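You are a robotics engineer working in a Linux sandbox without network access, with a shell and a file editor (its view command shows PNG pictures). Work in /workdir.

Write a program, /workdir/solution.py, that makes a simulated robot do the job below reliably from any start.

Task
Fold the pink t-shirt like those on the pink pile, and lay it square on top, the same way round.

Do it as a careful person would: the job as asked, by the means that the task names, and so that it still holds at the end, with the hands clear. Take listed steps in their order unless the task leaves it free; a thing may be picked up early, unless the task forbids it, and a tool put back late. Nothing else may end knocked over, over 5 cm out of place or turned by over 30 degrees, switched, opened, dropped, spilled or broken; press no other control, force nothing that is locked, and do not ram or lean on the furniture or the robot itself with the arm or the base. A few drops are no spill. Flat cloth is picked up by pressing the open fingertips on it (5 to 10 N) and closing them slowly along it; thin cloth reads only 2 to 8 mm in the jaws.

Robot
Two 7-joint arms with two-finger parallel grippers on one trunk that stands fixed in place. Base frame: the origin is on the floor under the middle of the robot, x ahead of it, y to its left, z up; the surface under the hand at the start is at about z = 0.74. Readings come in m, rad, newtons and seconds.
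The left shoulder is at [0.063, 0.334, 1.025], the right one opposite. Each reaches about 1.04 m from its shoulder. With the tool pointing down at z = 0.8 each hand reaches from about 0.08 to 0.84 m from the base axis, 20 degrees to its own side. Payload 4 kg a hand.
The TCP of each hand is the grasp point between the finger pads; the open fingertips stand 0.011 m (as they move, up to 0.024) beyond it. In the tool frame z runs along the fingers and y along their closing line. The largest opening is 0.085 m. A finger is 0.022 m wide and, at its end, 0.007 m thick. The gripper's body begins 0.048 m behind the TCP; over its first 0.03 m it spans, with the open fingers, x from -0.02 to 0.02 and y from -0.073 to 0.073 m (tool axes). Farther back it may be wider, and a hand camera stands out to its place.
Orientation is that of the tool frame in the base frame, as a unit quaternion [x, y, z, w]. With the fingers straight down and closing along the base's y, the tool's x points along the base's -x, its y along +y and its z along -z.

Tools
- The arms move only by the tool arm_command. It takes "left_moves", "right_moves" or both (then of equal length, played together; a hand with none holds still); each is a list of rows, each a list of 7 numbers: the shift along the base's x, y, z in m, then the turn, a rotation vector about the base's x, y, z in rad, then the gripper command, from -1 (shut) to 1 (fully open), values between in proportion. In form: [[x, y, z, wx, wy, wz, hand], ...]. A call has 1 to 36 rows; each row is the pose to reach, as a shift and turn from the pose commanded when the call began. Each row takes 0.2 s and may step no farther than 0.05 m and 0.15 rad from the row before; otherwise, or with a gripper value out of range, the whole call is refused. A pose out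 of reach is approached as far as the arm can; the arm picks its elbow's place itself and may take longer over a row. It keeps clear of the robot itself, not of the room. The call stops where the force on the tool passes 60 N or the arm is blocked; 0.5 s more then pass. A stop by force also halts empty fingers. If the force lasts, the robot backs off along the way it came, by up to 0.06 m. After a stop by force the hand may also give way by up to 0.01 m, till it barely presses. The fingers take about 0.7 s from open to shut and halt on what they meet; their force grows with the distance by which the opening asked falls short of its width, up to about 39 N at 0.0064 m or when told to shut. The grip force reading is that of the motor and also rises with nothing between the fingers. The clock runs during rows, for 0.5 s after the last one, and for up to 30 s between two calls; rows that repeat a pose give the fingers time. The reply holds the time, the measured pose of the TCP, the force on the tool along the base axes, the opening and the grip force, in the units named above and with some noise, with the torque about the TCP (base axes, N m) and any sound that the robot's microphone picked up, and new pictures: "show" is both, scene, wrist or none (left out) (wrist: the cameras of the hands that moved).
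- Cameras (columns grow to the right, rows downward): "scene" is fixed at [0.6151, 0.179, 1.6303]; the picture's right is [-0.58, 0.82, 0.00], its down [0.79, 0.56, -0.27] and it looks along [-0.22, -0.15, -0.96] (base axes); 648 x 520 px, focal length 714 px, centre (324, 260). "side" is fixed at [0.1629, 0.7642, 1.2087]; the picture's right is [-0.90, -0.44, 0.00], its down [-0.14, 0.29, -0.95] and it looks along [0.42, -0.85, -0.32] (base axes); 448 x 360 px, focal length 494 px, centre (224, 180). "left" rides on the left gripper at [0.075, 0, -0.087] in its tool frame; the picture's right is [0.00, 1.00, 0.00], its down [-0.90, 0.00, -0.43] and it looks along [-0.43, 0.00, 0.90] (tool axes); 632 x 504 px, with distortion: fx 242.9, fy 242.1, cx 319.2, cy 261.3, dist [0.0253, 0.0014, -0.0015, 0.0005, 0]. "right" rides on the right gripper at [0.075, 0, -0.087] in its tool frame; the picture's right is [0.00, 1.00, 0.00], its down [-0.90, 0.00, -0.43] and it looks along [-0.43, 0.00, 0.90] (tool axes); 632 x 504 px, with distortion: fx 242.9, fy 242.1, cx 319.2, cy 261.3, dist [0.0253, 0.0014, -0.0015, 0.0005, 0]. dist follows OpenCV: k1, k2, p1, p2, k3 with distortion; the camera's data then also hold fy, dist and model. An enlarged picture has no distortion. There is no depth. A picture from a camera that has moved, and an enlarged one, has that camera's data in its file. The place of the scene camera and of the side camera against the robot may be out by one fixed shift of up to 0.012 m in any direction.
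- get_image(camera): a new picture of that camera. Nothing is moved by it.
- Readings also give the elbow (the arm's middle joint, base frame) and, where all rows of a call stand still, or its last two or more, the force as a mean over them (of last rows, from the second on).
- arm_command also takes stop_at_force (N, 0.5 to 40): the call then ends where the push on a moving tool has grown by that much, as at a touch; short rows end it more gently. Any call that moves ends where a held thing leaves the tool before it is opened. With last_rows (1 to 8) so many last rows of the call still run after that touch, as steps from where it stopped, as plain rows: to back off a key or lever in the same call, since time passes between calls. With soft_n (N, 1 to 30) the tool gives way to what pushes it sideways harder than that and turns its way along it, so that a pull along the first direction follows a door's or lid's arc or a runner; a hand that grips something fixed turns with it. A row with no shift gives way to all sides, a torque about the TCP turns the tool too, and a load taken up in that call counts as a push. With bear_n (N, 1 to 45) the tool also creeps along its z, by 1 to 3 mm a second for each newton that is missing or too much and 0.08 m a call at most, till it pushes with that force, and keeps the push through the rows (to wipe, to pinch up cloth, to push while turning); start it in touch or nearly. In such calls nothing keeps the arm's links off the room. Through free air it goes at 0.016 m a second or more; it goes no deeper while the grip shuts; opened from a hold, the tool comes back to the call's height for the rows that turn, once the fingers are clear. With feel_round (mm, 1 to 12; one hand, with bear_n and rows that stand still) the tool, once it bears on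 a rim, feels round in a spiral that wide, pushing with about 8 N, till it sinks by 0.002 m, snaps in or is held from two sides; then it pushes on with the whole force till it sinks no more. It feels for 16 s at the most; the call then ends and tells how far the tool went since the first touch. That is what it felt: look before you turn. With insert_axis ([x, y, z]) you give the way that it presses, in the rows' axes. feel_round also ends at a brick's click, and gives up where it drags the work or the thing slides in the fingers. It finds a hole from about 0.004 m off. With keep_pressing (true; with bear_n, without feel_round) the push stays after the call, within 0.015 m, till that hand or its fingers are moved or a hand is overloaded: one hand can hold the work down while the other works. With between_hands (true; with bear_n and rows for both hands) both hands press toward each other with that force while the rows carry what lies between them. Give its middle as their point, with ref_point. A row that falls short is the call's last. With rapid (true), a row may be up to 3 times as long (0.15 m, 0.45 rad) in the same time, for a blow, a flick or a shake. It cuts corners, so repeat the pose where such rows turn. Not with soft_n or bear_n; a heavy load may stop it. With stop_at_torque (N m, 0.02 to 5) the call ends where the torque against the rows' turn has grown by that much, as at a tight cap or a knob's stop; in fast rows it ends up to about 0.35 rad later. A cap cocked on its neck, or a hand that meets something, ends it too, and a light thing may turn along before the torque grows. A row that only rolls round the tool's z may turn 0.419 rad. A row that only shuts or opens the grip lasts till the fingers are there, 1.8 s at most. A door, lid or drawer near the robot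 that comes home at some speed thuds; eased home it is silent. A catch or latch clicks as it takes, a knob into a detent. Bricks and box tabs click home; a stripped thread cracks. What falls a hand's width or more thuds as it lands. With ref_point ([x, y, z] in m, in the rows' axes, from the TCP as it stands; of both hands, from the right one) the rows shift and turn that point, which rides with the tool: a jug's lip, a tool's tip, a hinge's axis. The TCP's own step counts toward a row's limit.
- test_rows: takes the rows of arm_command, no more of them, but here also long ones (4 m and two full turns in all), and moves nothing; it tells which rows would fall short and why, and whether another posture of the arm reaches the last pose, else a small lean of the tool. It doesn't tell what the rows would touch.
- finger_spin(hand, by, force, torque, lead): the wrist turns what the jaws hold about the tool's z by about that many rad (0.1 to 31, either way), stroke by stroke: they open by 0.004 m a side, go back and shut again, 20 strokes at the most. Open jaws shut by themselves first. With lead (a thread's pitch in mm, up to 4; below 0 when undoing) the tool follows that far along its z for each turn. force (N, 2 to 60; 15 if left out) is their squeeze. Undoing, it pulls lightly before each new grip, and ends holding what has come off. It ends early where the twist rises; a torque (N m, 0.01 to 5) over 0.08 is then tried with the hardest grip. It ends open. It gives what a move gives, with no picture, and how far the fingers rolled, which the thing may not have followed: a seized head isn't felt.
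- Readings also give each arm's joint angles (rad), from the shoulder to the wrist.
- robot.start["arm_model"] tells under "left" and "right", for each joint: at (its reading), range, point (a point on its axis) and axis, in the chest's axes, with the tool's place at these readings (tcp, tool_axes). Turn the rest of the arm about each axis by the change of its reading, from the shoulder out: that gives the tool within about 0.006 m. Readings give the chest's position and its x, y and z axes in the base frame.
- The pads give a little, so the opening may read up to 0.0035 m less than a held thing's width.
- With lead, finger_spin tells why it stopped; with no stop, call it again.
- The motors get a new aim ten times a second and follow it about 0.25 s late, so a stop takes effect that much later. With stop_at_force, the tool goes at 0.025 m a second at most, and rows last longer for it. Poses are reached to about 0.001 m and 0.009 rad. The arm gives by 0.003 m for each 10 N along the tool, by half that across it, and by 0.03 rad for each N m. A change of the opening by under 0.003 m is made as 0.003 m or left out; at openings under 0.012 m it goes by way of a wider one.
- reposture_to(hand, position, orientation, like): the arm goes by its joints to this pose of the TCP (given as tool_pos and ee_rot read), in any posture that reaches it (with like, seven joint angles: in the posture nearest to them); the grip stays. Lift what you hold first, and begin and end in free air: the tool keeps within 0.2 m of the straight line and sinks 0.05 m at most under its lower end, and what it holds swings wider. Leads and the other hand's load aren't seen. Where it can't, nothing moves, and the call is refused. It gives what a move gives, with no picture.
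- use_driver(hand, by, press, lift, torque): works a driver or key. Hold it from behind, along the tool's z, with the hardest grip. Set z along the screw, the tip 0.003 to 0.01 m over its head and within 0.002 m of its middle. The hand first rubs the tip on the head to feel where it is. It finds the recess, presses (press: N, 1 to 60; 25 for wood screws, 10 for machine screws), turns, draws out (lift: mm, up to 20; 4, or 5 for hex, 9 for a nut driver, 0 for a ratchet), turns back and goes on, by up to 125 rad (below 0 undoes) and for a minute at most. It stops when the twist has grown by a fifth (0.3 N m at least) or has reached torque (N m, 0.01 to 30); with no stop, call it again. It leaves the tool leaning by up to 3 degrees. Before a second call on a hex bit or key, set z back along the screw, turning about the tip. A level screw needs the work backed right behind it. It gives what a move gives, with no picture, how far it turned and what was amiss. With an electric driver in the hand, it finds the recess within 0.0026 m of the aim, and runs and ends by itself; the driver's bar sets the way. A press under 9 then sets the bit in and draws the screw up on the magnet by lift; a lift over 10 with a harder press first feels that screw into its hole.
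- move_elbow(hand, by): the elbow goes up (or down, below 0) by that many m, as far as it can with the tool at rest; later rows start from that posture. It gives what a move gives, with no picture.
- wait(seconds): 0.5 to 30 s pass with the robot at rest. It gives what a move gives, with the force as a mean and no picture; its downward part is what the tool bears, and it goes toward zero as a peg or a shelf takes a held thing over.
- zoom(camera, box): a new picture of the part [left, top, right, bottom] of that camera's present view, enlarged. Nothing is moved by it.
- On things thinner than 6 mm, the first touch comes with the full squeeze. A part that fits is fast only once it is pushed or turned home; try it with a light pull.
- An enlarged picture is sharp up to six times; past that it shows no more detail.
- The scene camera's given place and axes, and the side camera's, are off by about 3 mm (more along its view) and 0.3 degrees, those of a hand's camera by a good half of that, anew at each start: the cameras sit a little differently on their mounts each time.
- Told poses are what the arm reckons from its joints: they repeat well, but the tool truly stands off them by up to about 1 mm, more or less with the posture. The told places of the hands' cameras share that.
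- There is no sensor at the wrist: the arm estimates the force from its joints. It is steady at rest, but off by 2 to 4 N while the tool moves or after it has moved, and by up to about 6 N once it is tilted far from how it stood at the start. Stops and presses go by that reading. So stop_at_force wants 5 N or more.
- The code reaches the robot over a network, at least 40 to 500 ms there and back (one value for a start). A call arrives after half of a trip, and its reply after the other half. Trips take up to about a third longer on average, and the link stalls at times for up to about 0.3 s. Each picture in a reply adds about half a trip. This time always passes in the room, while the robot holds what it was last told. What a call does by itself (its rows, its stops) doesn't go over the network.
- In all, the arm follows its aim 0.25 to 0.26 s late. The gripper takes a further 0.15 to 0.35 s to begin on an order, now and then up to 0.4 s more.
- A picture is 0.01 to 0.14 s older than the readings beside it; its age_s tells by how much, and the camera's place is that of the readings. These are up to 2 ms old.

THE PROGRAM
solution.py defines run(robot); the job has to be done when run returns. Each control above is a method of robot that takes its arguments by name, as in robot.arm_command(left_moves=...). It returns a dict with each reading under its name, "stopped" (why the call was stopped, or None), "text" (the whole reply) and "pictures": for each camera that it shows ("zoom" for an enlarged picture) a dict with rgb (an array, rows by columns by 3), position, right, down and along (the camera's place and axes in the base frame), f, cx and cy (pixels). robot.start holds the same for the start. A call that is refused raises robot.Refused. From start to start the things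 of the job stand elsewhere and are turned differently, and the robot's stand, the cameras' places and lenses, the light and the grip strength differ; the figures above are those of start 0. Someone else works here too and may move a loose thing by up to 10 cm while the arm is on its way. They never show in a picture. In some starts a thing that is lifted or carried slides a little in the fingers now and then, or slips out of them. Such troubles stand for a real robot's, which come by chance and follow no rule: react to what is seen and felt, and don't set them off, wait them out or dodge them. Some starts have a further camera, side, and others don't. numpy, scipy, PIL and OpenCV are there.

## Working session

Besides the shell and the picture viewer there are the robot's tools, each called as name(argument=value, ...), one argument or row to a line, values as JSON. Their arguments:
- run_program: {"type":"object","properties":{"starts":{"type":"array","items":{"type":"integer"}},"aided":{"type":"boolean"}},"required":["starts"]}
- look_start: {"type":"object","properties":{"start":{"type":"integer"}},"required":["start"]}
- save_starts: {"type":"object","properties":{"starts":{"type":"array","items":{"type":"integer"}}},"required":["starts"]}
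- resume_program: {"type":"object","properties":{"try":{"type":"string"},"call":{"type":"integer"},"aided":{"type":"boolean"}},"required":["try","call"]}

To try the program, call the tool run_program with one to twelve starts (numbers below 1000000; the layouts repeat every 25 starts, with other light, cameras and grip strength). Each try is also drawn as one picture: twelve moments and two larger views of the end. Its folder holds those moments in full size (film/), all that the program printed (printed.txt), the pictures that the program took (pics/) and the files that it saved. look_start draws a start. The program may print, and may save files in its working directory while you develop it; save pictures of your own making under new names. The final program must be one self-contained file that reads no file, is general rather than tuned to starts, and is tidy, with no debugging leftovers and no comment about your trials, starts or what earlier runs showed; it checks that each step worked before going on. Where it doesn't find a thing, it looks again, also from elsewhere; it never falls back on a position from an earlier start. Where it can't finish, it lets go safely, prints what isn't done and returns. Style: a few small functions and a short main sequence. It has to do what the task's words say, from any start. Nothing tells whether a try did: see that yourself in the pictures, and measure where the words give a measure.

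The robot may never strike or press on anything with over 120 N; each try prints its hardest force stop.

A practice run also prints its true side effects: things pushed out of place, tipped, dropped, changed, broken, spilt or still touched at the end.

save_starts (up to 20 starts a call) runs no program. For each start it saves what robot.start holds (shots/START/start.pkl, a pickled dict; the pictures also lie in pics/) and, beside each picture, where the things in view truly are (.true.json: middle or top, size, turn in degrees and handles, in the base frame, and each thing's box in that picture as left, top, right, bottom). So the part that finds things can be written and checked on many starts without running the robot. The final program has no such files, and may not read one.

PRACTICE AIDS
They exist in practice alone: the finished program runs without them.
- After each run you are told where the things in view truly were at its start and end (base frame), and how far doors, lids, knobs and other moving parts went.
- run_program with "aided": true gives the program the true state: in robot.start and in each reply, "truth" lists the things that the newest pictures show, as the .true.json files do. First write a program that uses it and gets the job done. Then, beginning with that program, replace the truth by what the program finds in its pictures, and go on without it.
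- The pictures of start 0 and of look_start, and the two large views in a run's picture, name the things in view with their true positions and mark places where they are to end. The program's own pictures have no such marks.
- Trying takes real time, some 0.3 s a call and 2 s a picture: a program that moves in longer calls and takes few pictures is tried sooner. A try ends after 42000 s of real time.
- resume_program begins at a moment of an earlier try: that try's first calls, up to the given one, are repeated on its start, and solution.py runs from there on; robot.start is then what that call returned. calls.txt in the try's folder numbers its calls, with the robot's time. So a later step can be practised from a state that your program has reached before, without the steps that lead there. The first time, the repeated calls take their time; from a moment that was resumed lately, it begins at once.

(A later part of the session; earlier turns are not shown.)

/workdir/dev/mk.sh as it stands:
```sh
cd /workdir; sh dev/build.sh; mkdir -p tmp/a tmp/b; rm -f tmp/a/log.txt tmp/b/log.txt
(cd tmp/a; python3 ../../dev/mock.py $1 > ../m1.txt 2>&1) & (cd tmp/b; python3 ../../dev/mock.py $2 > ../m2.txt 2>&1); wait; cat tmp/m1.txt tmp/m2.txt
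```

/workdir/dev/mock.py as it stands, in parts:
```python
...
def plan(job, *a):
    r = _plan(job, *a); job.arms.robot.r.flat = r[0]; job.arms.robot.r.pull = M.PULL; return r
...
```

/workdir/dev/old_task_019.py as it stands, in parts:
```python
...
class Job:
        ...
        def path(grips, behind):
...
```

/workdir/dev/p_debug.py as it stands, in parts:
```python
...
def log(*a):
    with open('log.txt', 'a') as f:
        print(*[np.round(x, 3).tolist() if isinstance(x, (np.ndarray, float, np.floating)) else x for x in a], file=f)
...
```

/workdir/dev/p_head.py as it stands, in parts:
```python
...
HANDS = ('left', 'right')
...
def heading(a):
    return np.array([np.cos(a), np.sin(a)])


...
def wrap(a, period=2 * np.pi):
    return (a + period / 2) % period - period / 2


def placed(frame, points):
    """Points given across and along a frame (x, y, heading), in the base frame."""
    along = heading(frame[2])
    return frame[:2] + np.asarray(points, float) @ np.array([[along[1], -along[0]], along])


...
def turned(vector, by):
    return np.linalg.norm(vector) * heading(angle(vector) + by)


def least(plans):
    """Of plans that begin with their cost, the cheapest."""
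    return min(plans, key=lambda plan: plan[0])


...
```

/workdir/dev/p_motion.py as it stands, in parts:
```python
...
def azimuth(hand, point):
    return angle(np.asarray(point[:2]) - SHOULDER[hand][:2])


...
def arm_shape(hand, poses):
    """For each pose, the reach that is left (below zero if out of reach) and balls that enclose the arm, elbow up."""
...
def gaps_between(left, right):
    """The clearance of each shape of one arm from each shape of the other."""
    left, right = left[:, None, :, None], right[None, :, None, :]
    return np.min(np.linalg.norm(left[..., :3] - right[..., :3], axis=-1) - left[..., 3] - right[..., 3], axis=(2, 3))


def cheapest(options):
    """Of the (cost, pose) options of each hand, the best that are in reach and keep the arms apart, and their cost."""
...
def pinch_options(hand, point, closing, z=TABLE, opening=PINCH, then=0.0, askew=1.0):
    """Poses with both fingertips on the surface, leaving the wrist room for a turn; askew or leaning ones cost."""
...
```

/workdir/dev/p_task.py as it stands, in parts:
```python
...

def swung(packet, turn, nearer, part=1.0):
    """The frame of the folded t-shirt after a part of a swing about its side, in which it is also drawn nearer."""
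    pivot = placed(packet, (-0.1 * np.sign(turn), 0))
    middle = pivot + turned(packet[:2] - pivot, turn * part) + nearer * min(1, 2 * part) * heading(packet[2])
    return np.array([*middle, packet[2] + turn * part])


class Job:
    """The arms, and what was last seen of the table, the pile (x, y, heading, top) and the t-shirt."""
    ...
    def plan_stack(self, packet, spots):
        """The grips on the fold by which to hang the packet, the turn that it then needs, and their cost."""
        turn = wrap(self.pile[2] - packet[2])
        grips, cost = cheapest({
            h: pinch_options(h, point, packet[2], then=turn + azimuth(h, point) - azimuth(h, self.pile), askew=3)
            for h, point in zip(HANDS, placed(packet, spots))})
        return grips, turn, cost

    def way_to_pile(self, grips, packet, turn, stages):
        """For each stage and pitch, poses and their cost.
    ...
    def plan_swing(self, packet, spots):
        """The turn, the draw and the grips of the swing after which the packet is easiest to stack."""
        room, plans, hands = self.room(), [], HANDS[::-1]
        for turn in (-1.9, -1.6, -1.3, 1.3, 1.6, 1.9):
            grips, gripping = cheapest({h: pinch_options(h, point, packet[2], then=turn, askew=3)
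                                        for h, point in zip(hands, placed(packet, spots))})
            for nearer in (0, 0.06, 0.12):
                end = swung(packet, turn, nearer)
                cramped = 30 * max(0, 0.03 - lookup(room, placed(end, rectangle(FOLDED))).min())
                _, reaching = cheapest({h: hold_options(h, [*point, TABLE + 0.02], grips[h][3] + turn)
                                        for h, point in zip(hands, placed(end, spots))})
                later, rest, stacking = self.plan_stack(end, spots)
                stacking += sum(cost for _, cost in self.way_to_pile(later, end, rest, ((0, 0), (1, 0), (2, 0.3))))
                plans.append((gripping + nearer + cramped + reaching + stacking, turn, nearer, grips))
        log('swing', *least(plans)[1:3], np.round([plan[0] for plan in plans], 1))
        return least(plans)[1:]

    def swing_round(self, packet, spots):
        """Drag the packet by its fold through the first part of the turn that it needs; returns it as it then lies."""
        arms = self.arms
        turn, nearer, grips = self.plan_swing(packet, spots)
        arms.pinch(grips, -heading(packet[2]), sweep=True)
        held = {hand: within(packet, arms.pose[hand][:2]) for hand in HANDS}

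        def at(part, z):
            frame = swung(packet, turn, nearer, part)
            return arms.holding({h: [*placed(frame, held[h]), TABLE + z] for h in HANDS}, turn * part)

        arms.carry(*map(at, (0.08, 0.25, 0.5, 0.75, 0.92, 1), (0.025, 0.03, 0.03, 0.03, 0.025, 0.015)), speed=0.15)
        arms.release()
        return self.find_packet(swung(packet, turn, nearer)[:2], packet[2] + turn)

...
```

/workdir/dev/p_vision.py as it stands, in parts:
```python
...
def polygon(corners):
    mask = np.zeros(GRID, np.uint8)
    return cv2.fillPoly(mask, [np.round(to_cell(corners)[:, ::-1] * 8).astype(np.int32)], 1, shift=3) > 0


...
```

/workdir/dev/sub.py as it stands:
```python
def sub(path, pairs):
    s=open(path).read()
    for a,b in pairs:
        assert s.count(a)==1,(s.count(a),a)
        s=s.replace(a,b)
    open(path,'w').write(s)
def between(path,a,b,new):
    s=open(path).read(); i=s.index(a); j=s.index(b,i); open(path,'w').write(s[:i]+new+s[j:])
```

```bash
cd /workdir && mkdir -p tmp/c && cat > tmp/l2.py <<'E'
import sys, numpy as np
sys.path.insert(0,'/workdir'); import solution as M
np.set_printoptions(precision=2, suppress=True, linewidth=200)
job = M.Job.__new__(M.Job)
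job.pile = np.array([.614,-.385,.33,.772]); job.table = M.polygon(np.array([(.33,-.694),(1.12,-.694),(1.12,.6),(.33,.6)]))
spots = np.array([(-.075,.117),(.075,.117)])
for packet in ([.604,.138,1.807],[.658,.144,1.883],[.601,.136,1.795],[.611,.141,1.893],[.641,.138,1.866],[.55,.15,1.85],[.56,.13,2.05],[.6,.12,2.05]):
    packet=np.array(packet); turn = M.wrap(job.pile[2]-packet[2])
    for askew in (3,6,100):
        g,c = M.cheapest({h: M.pinch_options(h,p,packet[2],then=turn+M.azimuth(h,p)-M.azimuth(h,job.pile),askew=askew) for h,p in zip(M.HANDS,M.placed(packet,spots))})
        s={h:M.arm_shape(h,g[h]) for h in g}
        later=[c for _,c in job.way_to_pile(g,packet,turn,((0,0),(1,0),(2,.3)))]
        print(packet, askew, round(c,2), g['left'][3:6], g['right'][3:6], 'slack', [round(s[h][0][0],3) for h in s], 'gap', round(M.gaps_between(s['left'][1],s['right'][1])[0,0],3), np.array(later))
packet=np.array([.755,.08,3.13])
for turn in (-1.6,-1.3,-1.0,-.8,1.3,1.6,1.9):
    grips, gripping = M.cheapest({h: M.pinch_options(h, point, packet[2], then=turn, askew=3) for h, point in zip(M.HANDS[::-1], M.placed(packet, spots))})
    for nearer in (0,.06,.09,.12):
        end = M.swung(packet,turn,nearer)
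        g,rest,c = job.plan_stack(end,spots)
        later=[c for _,c in job.way_to_pile(g,end,rest,((0,0),(1,0),(2,.3)))]
        print(turn,nearer,end,round(gripping,2),round(c,2),np.array(later),g['left'][3:6], g['right'][3:6])
E
cd tmp/c && python3 ../l2.py
```

```text
[0.6  0.14 1.81] 3 2.31 [0.24 0.88 0.21] [0.69 0.39 0.32] slack [np.float64(0.009), np.float64(0.028)] gap 0.036 [0.24 0.   0.  ]
[0.6  0.14 1.81] 6 3.15 [0.24 0.88 0.21] [0.39 0.46 0.19] slack [np.float64(0.009), np.float64(0.014)] gap 0.014 [0.24 0.08 0.2 ]
[0.6  0.14 1.81] 100 3.8 [0.24 0.88 0.21] [0.24 0.58 0.14] slack [np.float64(0.009), np.float64(0.024)] gap -0.011 [0.2  0.08 0.4 ]
[0.66 0.14 1.88] 3 2.84 [0.31 0.86 0.28] [0.91 0.37 0.47] slack [np.float64(0.062), np.float64(0.019)] gap 0.034 [0.44 0.   0.  ]
[0.66 0.14 1.88] 6 3.88 [0.31 0.86 0.28] [0.46 0.54 0.27] slack [np.float64(0.062), np.float64(0.01)] gap 0.003 [0.36 0.04 0.4 ]
[0.66 0.14 1.88] 100 4.47 [0.31 0.86 0.28] [0.31 0.67 0.22] slack [np.float64(0.062), np.float64(0.02)] gap -0.021 [0.24 0.04 0.6 ]
[0.6  0.14 1.79] 3 2.69 [0.22 0.88 0.2 ] [0.67 0.39 0.31] slack [np.float64(0.006), np.float64(0.031)] gap 0.036 [0.2 0.  0. ]
[0.6  0.14 1.79] 6 3.32 [0.22 0.78 0.18] [0.37 0.47 0.18] slack [np.float64(0.015), np.float64(0.016)] gap 0.01 [0.24 0.08 0.36]
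[0.6  0.14 1.79] 100 3.52 [0.22 0.78 0.18] [0.22 0.49 0.11] slack [np.float64(0.015), np.float64(0.003)] gap 0.008 [0.24 0.08 0.4 ]
[0.61 0.14 1.89] 3 2.32 [0.32 0.85 0.28] [0.77 0.36 0.35] slack [np.float64(0.03), np.float64(0.027)] gap 0.036 [0.32 0.   0.  ]
[0.61 0.14 1.89] 6 2.82 [0.32 0.76 0.25] [0.32 0.47 0.16] slack [np.float64(0.037), np.float64(0.007)] gap 0.008 [0.36 0.08 0.4 ]
[0.61 0.14 1.89] 100 2.82 [0.32 0.76 0.25] [0.32 0.47 0.16] slack [np.float64(0.037), np.float64(0.007)] gap 0.008 [0.36 0.08 0.4 ]
[0.64 0.14 1.87] 3 2.56 [0.3  0.86 0.26] [0.75 0.37 0.34] slack [np.float64(0.049), np.float64(0.007)] gap 0.036 [0.48 0.   0.  ]
[0.64 0.14 1.87] 6 3.15 [0.3  0.86 0.26] [0.3  0.57 0.17] slack [np.float64(0.049), np.float64(0.011)] gap 0.0 [0.32 0.08 0.4 ]
[0.64 0.14 1.87] 100 3.15 [0.3  0.86 0.26] [0.3  0.57 0.17] slack [np.float64(0.049), np.float64(0.011)] gap 0.0 [0.32 0.08 0.4 ]
[0.55 0.15 1.85] 3 2.86 [0.43 0.64 0.29] [0.43 0.36 0.17] slack [np.float64(0.015), np.float64(0.015)] gap 0.016 [0.24 0.08 0.2 ]
[0.55 0.15 1.85] 6 3.74 [0.28 0.48 0.14] [0.28 0.38 0.11] slack [np.float64(0.023), np.float64(0.005)] gap -0.006 [0.28 0.12 0.6 ]
[0.55 0.15 1.85] 100 3.74 [0.28 0.48 0.14] [0.28 0.38 0.11] slack [np.float64(0.023), np.float64(0.005)] gap -0.006 [0.28 0.12 0.6 ]
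[0.56 0.13 2.05] 3 1.8 [0.33 0.66 0.23] [0.63 0.24 0.18] slack [np.float64(0.022), np.float64(0.015)] gap 0.033 [0.68 0.12 0.  ]
[0.56 0.13 2.05] 6 2.13 [0.48 0.53 0.28] [0.48 0.27 0.14] slack [np.float64(0.057), np.float64(0.011)] gap 0.012 [1.04 0.12 0.2 ]
[0.56 0.13 2.05] 100 2.13 [0.48 0.53 0.28] [0.48 0.27 0.14] slack [np.float64(0.057), np.float64(0.011)] gap 0.012 [1.04 0.12 0.2 ]
[0.6  0.12 2.05] 3 2.22 [0.48 0.71 0.37] [0.93 0.24 0.32] slack [np.float64(0.081), np.float64(0.031)] gap 0.039 [0.64 0.04 0.  ]
[0.6  0.12 2.05] 6 2.71 [0.48 0.71 0.37] [0.48 0.35 0.18] slack [np.float64(0.081), np.float64(0.023)] gap 0.005 [0.68 0.12 0.2 ]
[0.6  0.12 2.05] 100 2.71 [0.48 0.71 0.37] [0.48 0.35 0.18] slack [np.float64(0.081), np.float64(0.023)] gap 0.005 [0.68 0.12 0.2 ]
-1.6 0 [0.66 0.18 1.53] 0.53 3.34 [0.04 0.   0.12] [-0.04  0.9  -0.04] [0.71 0.61 0.52]
-1.6 0.06 [0.6  0.18 1.53] 0.53 3.54 [0.2 0.  0. ] [-0.04  0.7  -0.03] [0.86 0.39 0.45]
-1.6 0.09 [0.57 0.19 1.53] 0.53 4.2 [0.16 0.04 0.18] [0.11 0.6  0.07] [0.86 0.33 0.38]
-1.6 0.12 [0.54 0.19 1.53] 0.53 4.56 [0.24 0.2  0.72] [-0.04  0.4  -0.02] [0.86 0.59 0.68]
-1.3 0 [0.66 0.15 1.83] 0.53 2.83 [0.42 0.   0.  ] [0.26 0.87 0.23] [0.86 0.39 0.45]
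-1.3 0.06 [0.6  0.16 1.83] 0.53 2.76 [0.28 0.   0.  ] [0.26 0.77 0.21] [0.86 0.33 0.38]
-1.3 0.09 [0.57 0.16 1.83] 0.53 2.65 [0.28 0.04 0.  ] [0.41 0.73 0.32] [0.71 0.3  0.26]
-1.3 0.12 [0.54 0.16 1.83] 0.53 3.33 [0.24 0.08 0.4 ] [0.41 0.55 0.24] [0.41 0.37 0.16]
-1.0 0 [0.67 0.13 2.13] 0.53 2.65 [1.   0.08 0.2 ] [0.41 0.83 0.36] [0.71 0.38 0.33]
-1.0 0.06 [0.61 0.13 2.13] 0.53 2.29 [0.72 0.08 0.  ] [0.41 0.73 0.32] [0.86 0.26 0.3 ]
-1.0 0.09 [0.58 0.13 2.13] 0.53 1.97 [0.8  0.16 0.  ] [0.26 0.68 0.18] [0.56 0.25 0.16]
-1.0 0.12 [0.55 0.13 2.13] 0.53 2.18 [0.68 0.08 0.  ] [0.41 0.64 0.28] [0.86 0.2  0.23]
-0.8 0 [0.68 0.11 2.33] 0.53 3.1 [1.   0.08 0.2 ] [0.46 0.81 0.4 ] [0.91 0.31 0.39]
-0.8 0.06 [0.62 0.11 2.33] 0.53 2.81 [0.8  0.12 0.  ] [0.46 0.72 0.35] [1.06 0.2  0.35]
-0.8 0.09 [0.59 0.11 2.33] 0.53 2.82 [0.6 0.  0. ] [0.61 0.74 0.51] [1.21 0.18 0.47]
-0.8 0.12 [0.56 0.11 2.33] 0.53 2.79 [0.8  0.04 0.  ] [0.61 0.66 0.46] [1.21 0.14 0.37]
1.3 0 [0.66 0.01 4.43] 0.58 2.39 [0.8 1.4 1. ] [-0.73  0.22 -0.2 ] [-0.28  0.67 -0.2 ]
1.3 0.06 [0.6  0.01 4.43] 0.58 2.01 [0.73 1.8  0.92] [-3.12  0.2   0.  ] [-0.28  0.86 -0.25]
1.3 0.09 [0.57 0.01 4.43] 0.58 1.94 [0.71 1.6  0.8 ] [-3.12  0.1   0.  ] [-0.28  0.86 -0.25]
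1.3 0.12 [0.54 0.01 4.43] 0.58 1.88 [0.61 1.4  0.6 ] [-3.12  0.    0.  ] [-0.28  0.86 -0.25]
1.6 0 [ 0.65 -0.02  4.73] 0.58 2.51 [0.2 1.8 1.2] [-0.43  0.36 -0.17] [0.02 0.8  0.01]
1.6 0.06 [ 0.59 -0.02  4.73] 0.58 2.39 [0.16 1.4  1.  ] [-0.43  0.27 -0.13] [0.02 0.7  0.01]
1.6 0.09 [ 0.56 -0.02  4.73] 0.58 1.48 [0.36 1.8  0.92] [-3.12  0.2   0.  ] [0.02 0.9  0.02]
1.6 0.12 [ 0.53 -0.02  4.73] 0.58 1.48 [0.35 1.4  0.8 ] [-3.12  0.1   0.  ] [-0.13  0.89 -0.12]
1.9 0 [ 0.66 -0.05  5.03] 0.58 3.06 [0.08 2.2  1.4 ] [-0.28  0.48 -0.14] [0.32 0.85 0.28]
1.9 0.06 [ 0.6  -0.05  5.03] 0.58 2.51 [0.08 1.8  1.2 ] [-0.13  0.4  -0.05] [0.32 0.76 0.25]
1.9 0.09 [ 0.57 -0.05  5.03] 0.58 2.39 [0.16 1.4  1.  ] [-0.13  0.3  -0.04] [0.32 0.66 0.22]
1.9 0.12 [ 0.54 -0.05  5.03] 0.58 2.27 [0.2  1.05 0.84] [-0.13  0.2  -0.03] [0.32 0.57 0.19]
```

```bash
cd /workdir/dev && cat tk.py && python3 - <<'E'
import cv2, glob, numpy as np
ims=[]
for d in sorted(glob.glob('/workdir/runs/022_*')):
    f=sorted(glob.glob(d+'/k*top.jpg'))[-1]; im=cv2.imread(f); cv2.putText(im,d[-3:],(5,20),0,.7,(0,0,0),2); ims.append(im)
cv2.imwrite('/workdir/tmp/a.png',np.vstack([np.hstack(ims[i:i+4]) for i in (0,4,8)]))
E
```

```text
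"""python3 dev/tk.py RUN [starts] : the last saved top view of each try (or all of the given starts)"""
import sys,glob,cv2,numpy as np
run=sys.argv[1]; ims=[]
for d in sorted(glob.glob(f'/workdir/runs/{run}_start*')):
    s=d.split('start')[-1]; fs=sorted(glob.glob(d+'/k*.jpg'))
    if len(sys.argv)>2:
        if s not in sys.argv[2].split(','): continue
    else: fs=fs[-1:]
    for f in fs:
        im=cv2.imread(f); cv2.putText(im,s+' '+f[-11:-4],(3,14),0,.5,(255,255,0),1)
        for u in (-107,107):
            for v in (-122,122): cv2.drawMarker(im,(170+u,170+v),(0,255,0),0,10,1)
        ims.append(im)
while len(ims)%4: ims.append(ims[0]*0)
cv2.imwrite('/workdir/tmp/a.png',np.vstack([np.hstack(ims[i:i+4]) for i in range(0,len(ims),4)]))
```

View /workdir/tmp/a.png

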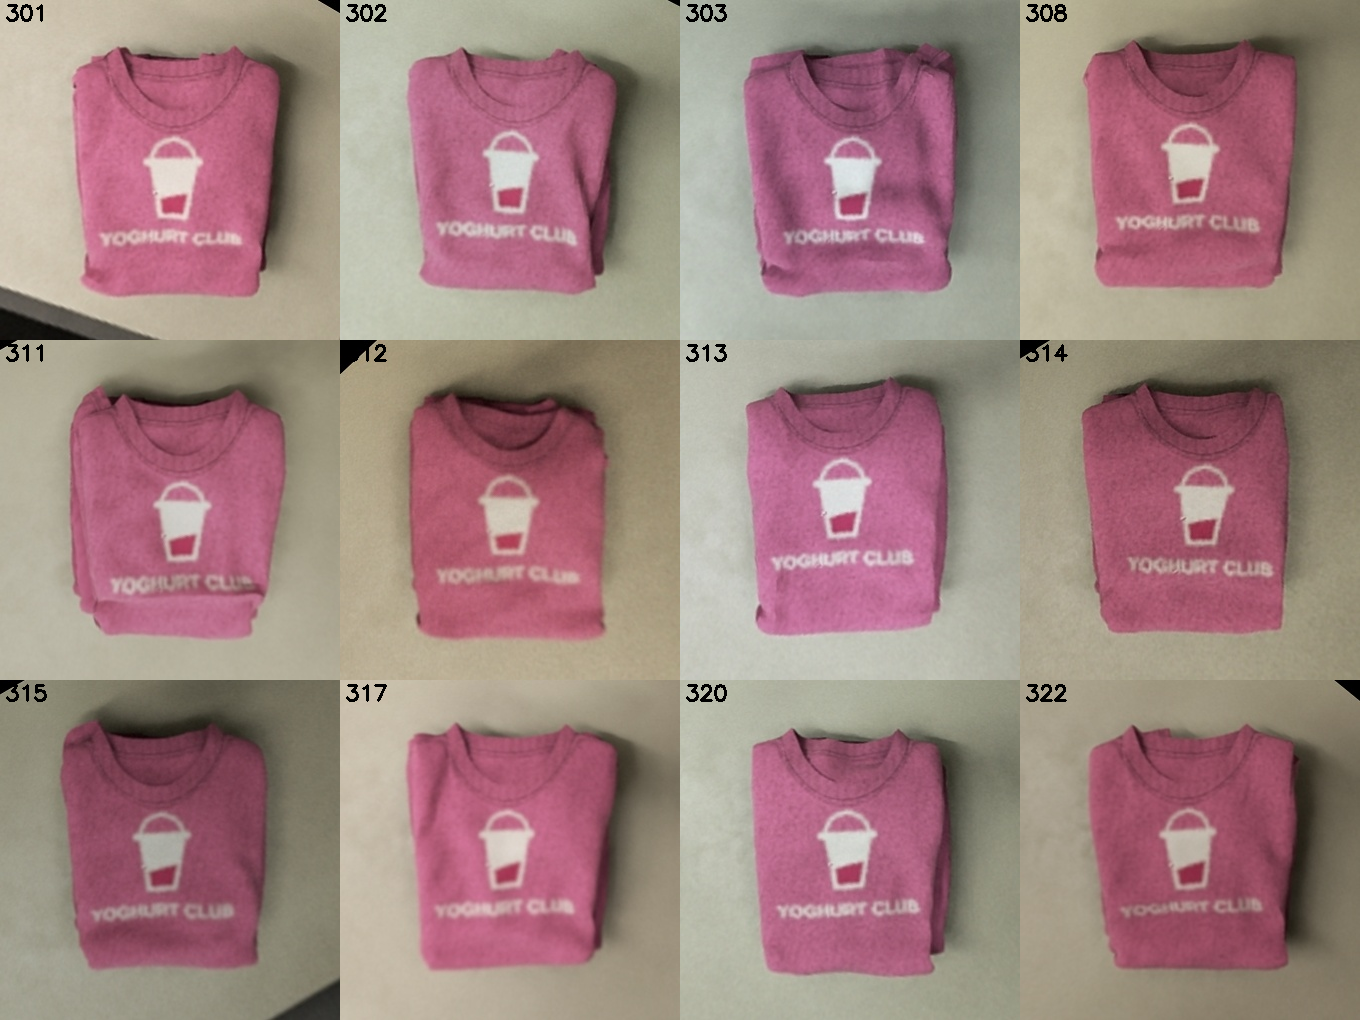

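```bash
cd /workdir && cat > tmp/l3.py <<'E'
import sys, numpy as np, glob, re, ast
sys.path.insert(0,'/workdir'); import solution as M
np.set_printoptions(precision=2, suppress=True, linewidth=200)
job = M.Job.__new__(M.Job)
def nums(l): return [np.array(ast.literal_eval(x)) for x in re.findall(r'\[[^\[\]]*\]', l)]
def mk(askew):
    def plan_stack(packet, spots):
        turn = M.wrap(job.pile[2]-packet[2])
        g,c = M.cheapest({h: M.pinch_options(h,p,packet[2],then=turn+M.azimuth(h,p)-M.azimuth(h,job.pile),askew=askew) for h,p in zip(M.HANDS,M.placed(packet,spots))})
        return g,turn,c
    return plan_stack
for d in sorted(glob.glob('/workdir/runs/02[02]_*'), key=lambda d:int(d[-3:]))[int(sys.argv[1])::2]:
    L=open(d+'/log.txt').read().split('\n'); pk=None
    for l in L:
        if l.startswith('pile'):
            n=nums(l); job.pile=n[0]
            if len(n)>1: a,b=n[1:]; job.table=M.polygon(np.array([a,(b[0],a[1]),b,(a[0],b[1])]))
        if l.startswith('packet'): pk,size=nums(l)
        if l.startswith('swing'): break
    spots=np.array([(-.075,size[1]/2-.008),(.075,size[1]/2-.008)]); out=[]
    for askew in (3,7):
        job.plan_stack=mk(askew); t,nr,_=job.plan_swing(pk,spots); end=M.swung(pk,t,nr); g,_,c=job.plan_stack(end,spots)
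        s={h:M.arm_shape(h,g[h]) for h in g}
        out.append(f"{t} {nr} askew {[round(float(M.wrap(g[h][3]-end[2]-np.pi/2,np.pi)),2) for h in g]} gap {M.gaps_between(s['left'][1],s['right'][1])[0,0]:.3f}")
    print(d[-3:], *out, sep=' | ')
E
cd tmp/c && (python3 ../l3.py 0 > o0 & python3 ../l3.py 1 > o1; wait; cat o0 o1 | sort)
```

```text
300 | 1.6 0.12 askew [-0.0, -0.0] gap 0.043 | 1.6 0.12 askew [-0.0, -0.0] gap 0.043
301 | -1.3 0.06 askew [-0.0, -0.0] gap 0.045 | -1.3 0.06 askew [-0.0, -0.0] gap 0.045
302 | -1.3 0.06 askew [-0.0, 0.6] gap 0.034 | 1.6 0.12 askew [-0.0, -0.0] gap 0.024
303 | -1.3 0.06 askew [-0.0, -0.0] gap 0.045 | -1.3 0.06 askew [-0.0, -0.0] gap 0.045
304 | -1.6 0.12 askew [-0.0, -0.0] gap 0.043 | -1.6 0.12 askew [-0.0, -0.0] gap 0.043
305 | 1.6 0.12 askew [-0.0, -0.0] gap 0.043 | 1.6 0.12 askew [-0.0, -0.0] gap 0.043
306 | -1.3 0.06 askew [-0.0, -0.0] gap 0.043 | -1.3 0.06 askew [-0.0, -0.0] gap 0.043
307 | 1.6 0.12 askew [-0.0, -0.0] gap 0.035 | 1.6 0.12 askew [-0.0, -0.0] gap 0.035
308 | 1.6 0.12 askew [0.0, -0.0] gap 0.036 | 1.6 0.12 askew [0.0, -0.0] gap 0.036
309 | -1.3 0.12 askew [0.15, 0.15] gap 0.037 | -1.3 0.06 askew [-0.0, 0.0] gap 0.008
310 | 1.6 0.06 askew [0.15, -0.0] gap 0.042 | 1.9 0.12 askew [-0.0, -0.0] gap 0.035
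311 | 1.6 0.12 askew [-0.0, -0.0] gap 0.035 | 1.6 0.12 askew [-0.0, -0.0] gap 0.035
312 | 1.6 0.12 askew [-0.0, -0.0] gap 0.035 | 1.6 0.12 askew [-0.0, -0.0] gap 0.035
313 | 1.6 0.12 askew [-0.0, -0.0] gap 0.041 | 1.6 0.12 askew [-0.0, -0.0] gap 0.041
314 | 1.6 0.06 askew [-0.0, -0.0] gap 0.043 | 1.6 0.06 askew [-0.0, -0.0] gap 0.043
315 | 1.3 0.12 askew [-0.0, -0.0] gap 0.048 | 1.3 0.12 askew [-0.0, -0.0] gap 0.048
316 | 1.3 0.12 askew [0.15, -0.0] gap 0.037 | 1.3 0.12 askew [0.15, -0.0] gap 0.037
317 | 1.9 0.06 askew [0.0, -0.0] gap 0.036 | 1.9 0.06 askew [0.0, -0.0] gap 0.036
318 | -1.6 0.12 askew [-0.0, -0.0] gap 0.032 | -1.6 0.12 askew [-0.0, -0.0] gap 0.032
319 | 1.6 0.06 askew [-0.15, -0.0] gap 0.043 | 1.9 0.12 askew [-0.0, -0.0] gap 0.041
320 | 1.9 0.12 askew [-0.0, -0.0] gap 0.036 | 1.9 0.12 askew [-0.0, -0.0] gap 0.036
321 | -1.6 0 askew [-0.0, -0.0] gap 0.045 | -1.6 0 askew [-0.0, -0.0] gap 0.045
322 | -1.3 0.06 askew [-0.0, -0.0] gap 0.036 | -1.3 0.06 askew [-0.0, -0.0] gap 0.036
324 | -1.3 0.12 askew [-0.0, 0.3] gap 0.038 | -1.3 0.12 askew [-0.0, -0.0] gap 0.021
```

```bash
cd /workdir && sed -e 's/for askew in (3,7)/for askew in (7,)/' -e 's/^    print(d\[-3:\], \*out, sep=.*/    print(d[-3:], *out, np.array([c for _,c in job.way_to_pile(g,end,M.wrap(job.pile[2]-end[2]),((0,0),(.5,.25),(1,.5),(1.6,.4),(2,.4)))]), [l[:90] for l in L if l.startswith("check")][0])/' tmp/l3.py > tmp/l4.py && cd tmp/c && (python3 ../l4.py 0 > o0 & python3 ../l4.py 1 > o1; wait; cat o0 o1 | sort); cat /workdir/dev/p_var.py /workdir/dev/mkvar.py /workdir/dev/build.sh | cut -c1-300
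```

```text
300 1.6 0.12 askew [-0.0, -0.0] gap 0.043 [0.32 0.3  0.04 0.   0.  ] check [-0.114, -0.117] [0.108, 0.133] [0.026, 0.143] 0.048 [-0.113, 0.073] 0.015
301 -1.3 0.06 askew [-0.0, -0.0] gap 0.045 [0.52 0.02 0.   0.   0.08] check [-0.097, -0.126] [0.109, 0.122] [0.007, 0.122] 0.046 [0.107, 0.069] 0.007
302 1.6 0.12 askew [-0.0, -0.0] gap 0.024 [0.39 0.1  1.2  0.64 0.8 ] check [-0.118, -0.136] [0.126, 0.115] [0.025, 0.113] 0.049 [0.124, 0.052] 0.018
303 -1.3 0.06 askew [-0.0, -0.0] gap 0.045 [0.64 0.02 0.   0.   0.04] check [-0.115, -0.126] [0.107, 0.128] [0.026, 0.135] 0.048 [-0.113, 0.088] 0.015
304 -1.6 0.12 askew [-0.0, -0.0] gap 0.043 [0.16 0.02 0.08 0.   0.  ] check [-0.098, -0.124] [0.11, 0.128] [0.015, 0.128] 0.046 [0.108, 0.076] 0.008
305 1.6 0.12 askew [-0.0, -0.0] gap 0.043 [0.2  0.18 0.16 0.   0.  ] check [-0.101, -0.123] [0.101, 0.127] [0.012, 0.134] 0.045 [0.099, 0.072] 0.006
306 -1.3 0.06 askew [-0.0, -0.0] gap 0.043 [0.52 0.02 0.12 0.   0.04] check [-0.103, -0.115] [0.108, 0.13] [0.005, 0.135] 0.046 [-0.101, 0.073] 0.007
307 1.6 0.12 askew [-0.0, -0.0] gap 0.035 [0.28 0.22 0.08 0.08 0.15] check [-0.101, -0.127] [0.106, 0.118] [0.006, 0.114] 0.046 [0.104, 0.058] 0.006
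308 1.6 0.12 askew [0.0, -0.0] gap 0.036 [0.2  0.18 0.64 0.2  0.12] check [-0.106, -0.117] [0.106, 0.127] [0.003, 0.135] 0.046 [-0.104, 0.089] 0.008
309 -1.3 0.06 askew [-0.0, 0.0] gap 0.008 [0.24 0.02 0.   0.   0.44] check [-0.103, -0.123] [0.108, 0.126] [-0.004, 0.107] 0.046 [0.106, 0.078] 0.011
310 1.9 0.12 askew [-0.0, -0.0] gap 0.035 [0.29 0.3  0.   0.   0.01] check [-0.105, -0.127] [0.1, 0.12] [-0.0, 0.122] 0.046 [-0.103, 0.061] 0.006
311 1.6 0.12 askew [-0.0, -0.0] gap 0.035 [0.24 0.16 0.   0.   0.11] check [-0.1, -0.127] [0.119, 0.121] [0.005, 0.118] 0.047 [0.118, 0.054] 0.011
312 1.6 0.12 askew [-0.0, -0.0] gap 0.035 [0.12 0.18 0.04 0.   0.03] check [-0.101, -0.129] [0.104, 0.115] [-0.003, 0.12] 0.045 [0.101, 0.049] 0.012
313 1.6 0.12 askew [-0.0, -0.0] gap 0.041 [0.12 0.34 0.   0.   0.04] check [-0.107, -0.125] [0.096, 0.13] [-0.012, 0.139] 0.046 [-0.106, 0.07] 0.01
314 1.6 0.06 askew [-0.0, -0.0] gap 0.043 [0.16 0.22 0.08 0.   0.04] check [-0.108, -0.123] [0.098, 0.125] [0.017, 0.131] 0.046 [-0.105, 0.067] 0.009
315 1.3 0.12 askew [-0.0, -0.0] gap 0.048 [0.32 0.5  0.24 0.04 0.04] check [-0.109, -0.118] [0.096, 0.128] [-0.011, 0.126] 0.045 [-0.106, 0.078] 0.01
316 1.3 0.12 askew [0.15, -0.0] gap 0.037 [0.96 0.42 0.12 0.   0.  ] check [-0.097, -0.126] [0.106, 0.118] [0.007, 0.116] 0.045 [-0.095, 0.052] 0.005
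317 1.9 0.06 askew [0.0, -0.0] gap 0.036 [0.16 0.02 0.   0.   0.  ] check [-0.106, -0.119] [0.107, 0.125] [-0.005, 0.127] 0.045 [-0.104, 0.074] 0.011
318 -1.6 0.12 askew [-0.0, -0.0] gap 0.032 [0.2  0.02 0.28 0.   0.17] check [-0.102, -0.114] [0.116, 0.124] [0.019, 0.128] 0.046 [-0.099, 0.051] 0.007
319 1.9 0.12 askew [-0.0, -0.0] gap 0.041 [0.   0.02 0.   0.   0.  ] check [-0.107, -0.126] [0.1, 0.125] [0.01, 0.123] 0.046 [-0.106, 0.078] 0.011
320 1.9 0.12 askew [-0.0, -0.0] gap 0.036 [0.12 0.02 0.08 0.   0.  ] check [-0.098, -0.125] [0.1, 0.12] [-0.006, 0.128] 0.044 [-0.096, 0.052] 0.004
321 -1.6 0 askew [-0.0, -0.0] gap 0.045 [0.2  0.02 0.   0.   0.12] check [-0.105, -0.132] [0.101, 0.119] [0.015, 0.119] 0.045 [-0.102, 0.055] 0.012
322 -1.3 0.06 askew [-0.0, -0.0] gap 0.036 [0.36 0.02 0.   0.   0.  ] check [-0.105, -0.117] [0.114, 0.125] [-0.008, 0.134] 0.046 [0.112, 0.07] 0.011
324 -1.3 0.12 askew [-0.0, -0.0] gap 0.021 [0.28 0.02 0.   0.   0.2 ] check [-0.099, -0.124] [0.109, 0.122] [0.01, 0.133] 0.045 [0.106, 0.046] 0.008
IDS = {(0.5338, 0.0995): 3, (0.435, 0.1491): 108, (0.4836, 0.2478): 106, (0.5295, 0.2715): 23, (0.4306, 0.1614): 8, (0.4823, 0.2499): 5, (0.4729, 0.3679): 17, (0.4355, 0.1487): 202, (0.5061, 0.1993): 26, (0.5335, -0.1028): 21, (0.4651, 0.28): 9, (0.4931, 0.2289): 2, (0.446, 0.311): 210, (0.4671, 0.2
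REPEAT = 1
def variant(k, n):
    return {}
import pickle,glob,re
ids={tuple(pickle.load(open(f,'rb'))['left_tool_pos'][:2]):int(f.split('/')[-2]) for f in glob.glob('/workdir/shots/*/start.pkl')}
s=open('/workdir/dev/p_var.py').read(); open('/workdir/dev/p_var.py','w').write(re.sub(r'IDS = .*','IDS = '+repr(ids),s)); print(len(ids),len(glob.glob('/workdir/shots/*/start.pkl')))
cd /workdir; cat dev/p_head.py dev/p_vision.py dev/p_motion.py dev/p_task.py dev/p_debug.py dev/p_var.py > solution.py
```

```bash
cd /workdir && cp dev/p_task.py dev/old_task_022.py && python3 - <<'E'
import sys; sys.path.insert(0,'dev')
from sub import sub
sub('dev/p_task.py',[
('''def swung(packet, turn, nearer, part=1.0):
    """The frame of the folded t-shirt after a part of a swing about its side, in which it is also drawn nearer."""
    pivot = placed(packet, (-0.1 * np.sign(turn), 0))
    middle = pivot + turned(packet[:2] - pivot, turn * part) + nearer * min(1, 2 * part) * heading(packet[2])
''','''def swung(packet, turn, draw, part=1.0):
    """The frame of the folded t-shirt after a part of a swing about its side, with a draw outward and ahead."""
    pivot, drawn = placed(packet, np.array([(-0.1, 0), draw]) * (np.sign(turn), 1))
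    middle = pivot + turned(packet[:2] - pivot, turn * part) + min(1, 2 * part) * (drawn - packet[:2])
'''),
('''            for nearer in (0, 0.06, 0.12):
                end = swung(packet, turn, nearer)
''','''            for draw in ((0, 0), (0, 0.06), (0, 0.12), (0.03, 0.09), (0.06, 0.1)):
                end = swung(packet, turn, draw)
'''),
('''plans.append((gripping + nearer + cramped + reaching + stacking, turn, nearer, grips))''',
 '''plans.append((gripping + np.dot(draw, (12, 1)) + cramped + reaching + stacking, turn, draw, grips))'''),
('turn, nearer, grips = self.plan_swing','turn, draw, grips = self.plan_swing'),
('frame = swung(packet, turn, nearer, part)','frame = swung(packet, turn, draw, part)'),
('swung(packet, turn, nearer)[:2]','swung(packet, turn, draw)[:2]'),
('- azimuth(h, self.pile), askew=3)','- azimuth(h, self.pile), askew=6)'),
(", np.round([plan[0] for plan in plans], 1))", ", least(plans)[0])"),
])
E
sh dev/build.sh; sed -i 's/for askew in (7,)/for askew in (6,)/' tmp/l4.py; cd tmp/c && time (python3 ../l4.py 0 > o0 & python3 ../l4.py 1 > o1; wait; cat o0 o1 | sort | cut -c1-100)
```

```text
300 1.6 (0, 0.12) askew [-0.0, -0.0] gap 0.043 [0.32 0.3  0.04 0.   0.  ] check [-0.114, -0.117] [0.
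301 -1.3 (0, 0.06) askew [-0.0, -0.0] gap 0.045 [0.52 0.02 0.   0.   0.08] check [-0.097, -0.126] [0
302 -1.3 (0.06, 0.1) askew [0.0, -0.0] gap 0.036 [0.32 0.02 0.   0.   0.  ] check [-0.118, -0.136] [
303 -1.3 (0, 0.06) askew [-0.0, -0.0] gap 0.045 [0.64 0.02 0.   0.   0.04] check [-0.115, -0.126] [0
304 -1.6 (0, 0.12) askew [-0.0, -0.0] gap 0.043 [0.16 0.02 0.08 0.   0.  ] check [-0.098, -0.124] [0
305 1.6 (0, 0.12) askew [-0.0, -0.0] gap 0.043 [0.2  0.18 0.16 0.   0.  ] check [-0.101, -0.123] [0.
306 -1.3 (0, 0.06) askew [-0.0, -0.0] gap 0.043 [0.52 0.02 0.12 0.   0.04] check [-0.103, -0.115] [0
307 1.6 (0, 0.12) askew [-0.0, -0.0] gap 0.035 [0.28 0.22 0.08 0.08 0.15] check [-0.101, -0.127] [0.
308 1.6 (0, 0.12) askew [0.0, -0.0] gap 0.036 [0.2  0.18 0.64 0.2  0.12] check [-0.106, -0.117] [0.1
309 -1.3 (0.03, 0.09) askew [-0.0, -0.0] gap 0.036 [0.32 0.02 0.   0.   0.04] check [-0.103, -0.123]
310 1.9 (0.03, 0.09) askew [-0.0, -0.0] gap 0.041 [0.2  0.02 0.   0.   0.  ] check [-0.105, -0.127] 
311 1.6 (0, 0.12) askew [-0.0, -0.0] gap 0.035 [0.24 0.16 0.   0.   0.11] check [-0.1, -0.127] [0.11
312 1.6 (0, 0.12) askew [-0.0, -0.0] gap 0.035 [0.12 0.18 0.04 0.   0.03] check [-0.101, -0.129] [0.
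313 1.6 (0, 0.12) askew [-0.0, -0.0] gap 0.041 [0.12 0.34 0.   0.   0.04] check [-0.107, -0.125] [0.
314 1.6 (0, 0.06) askew [-0.0, -0.0] gap 0.043 [0.16 0.22 0.08 0.   0.04] check [-0.108, -0.123] [0.
315 1.3 (0, 0.12) askew [-0.0, -0.0] gap 0.048 [0.32 0.5  0.24 0.04 0.04] check [-0.109, -0.118] [0.
316 -1.3 (0.06, 0.1) askew [-0.0, -0.0] gap 0.032 [0.48 0.02 0.   0.   0.17] check [-0.097, -0.126] 
317 1.9 (0, 0.06) askew [0.0, -0.0] gap 0.036 [0.16 0.02 0.   0.   0.  ] check [-0.106, -0.119] [0.1
318 -1.6 (0, 0.12) askew [-0.0, -0.0] gap 0.032 [0.2  0.02 0.28 0.   0.17] check [-0.102, -0.114] [0
319 1.9 (0.03, 0.09) askew [-0.0, -0.0] gap 0.041 [0.   0.02 0.   0.   0.  ] check [-0.107, -0.126] 
320 1.9 (0, 0.12) askew [-0.0, -0.0] gap 0.036 [0.12 0.02 0.08 0.   0.  ] check [-0.098, -0.125] [0.
321 -1.6 (0, 0) askew [-0.0, -0.0] gap 0.045 [0.2  0.02 0.   0.   0.12] check [-0.105, -0.132] [0.10
322 -1.3 (0, 0.06) askew [-0.0, -0.0] gap 0.036 [0.36 0.02 0.   0.   0.  ] check [-0.105, -0.117] [0
324 -1.3 (0.06, 0.1) askew [-0.0, -0.0] gap 0.036 [0.52 0.02 0.   0.   0.  ] check [-0.099, -0.124] 
real	3m7.873s
user	5m38.828s
sys	0m27.789s
```

```bash
cd /workdir && sh dev/mk.sh "2 16" "24 19" | grep -v q7
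```

```text
== start 2
The t-shirt lies folded on the pile.
   pile err [0.19 0.24] clock 162 stage 8 pics 23 cpu 33
== start 16
   !! stage 7 t 145.0 slack -0.021 gap 0.04 [ 0.65 -0.21  1.03] [ 0.67 -0.34  1.03]
The t-shirt lies folded on the pile.
   pile err [0.11 0.26] clock 171 stage 8 pics 25 cpu 36
== start 24
The t-shirt lies folded on the pile.
   pile err [0.14 0.28] clock 171 stage 8 pics 25 cpu 34
== start 19
   !! stage 0 t 16.6 slack -0.01 gap 0.289 [0.52 0.67 0.87] [0.49 0.15 1.14]
   !! stage 4 t 85.8 slack 0.025 gap 0.008 [0.64 0.53 0.83] [0.34 0.45 0.83]
The t-shirt lies folded on the pile.
   pile err [0.1  0.46] clock 171 stage 8 pics 24 cpu 34
```

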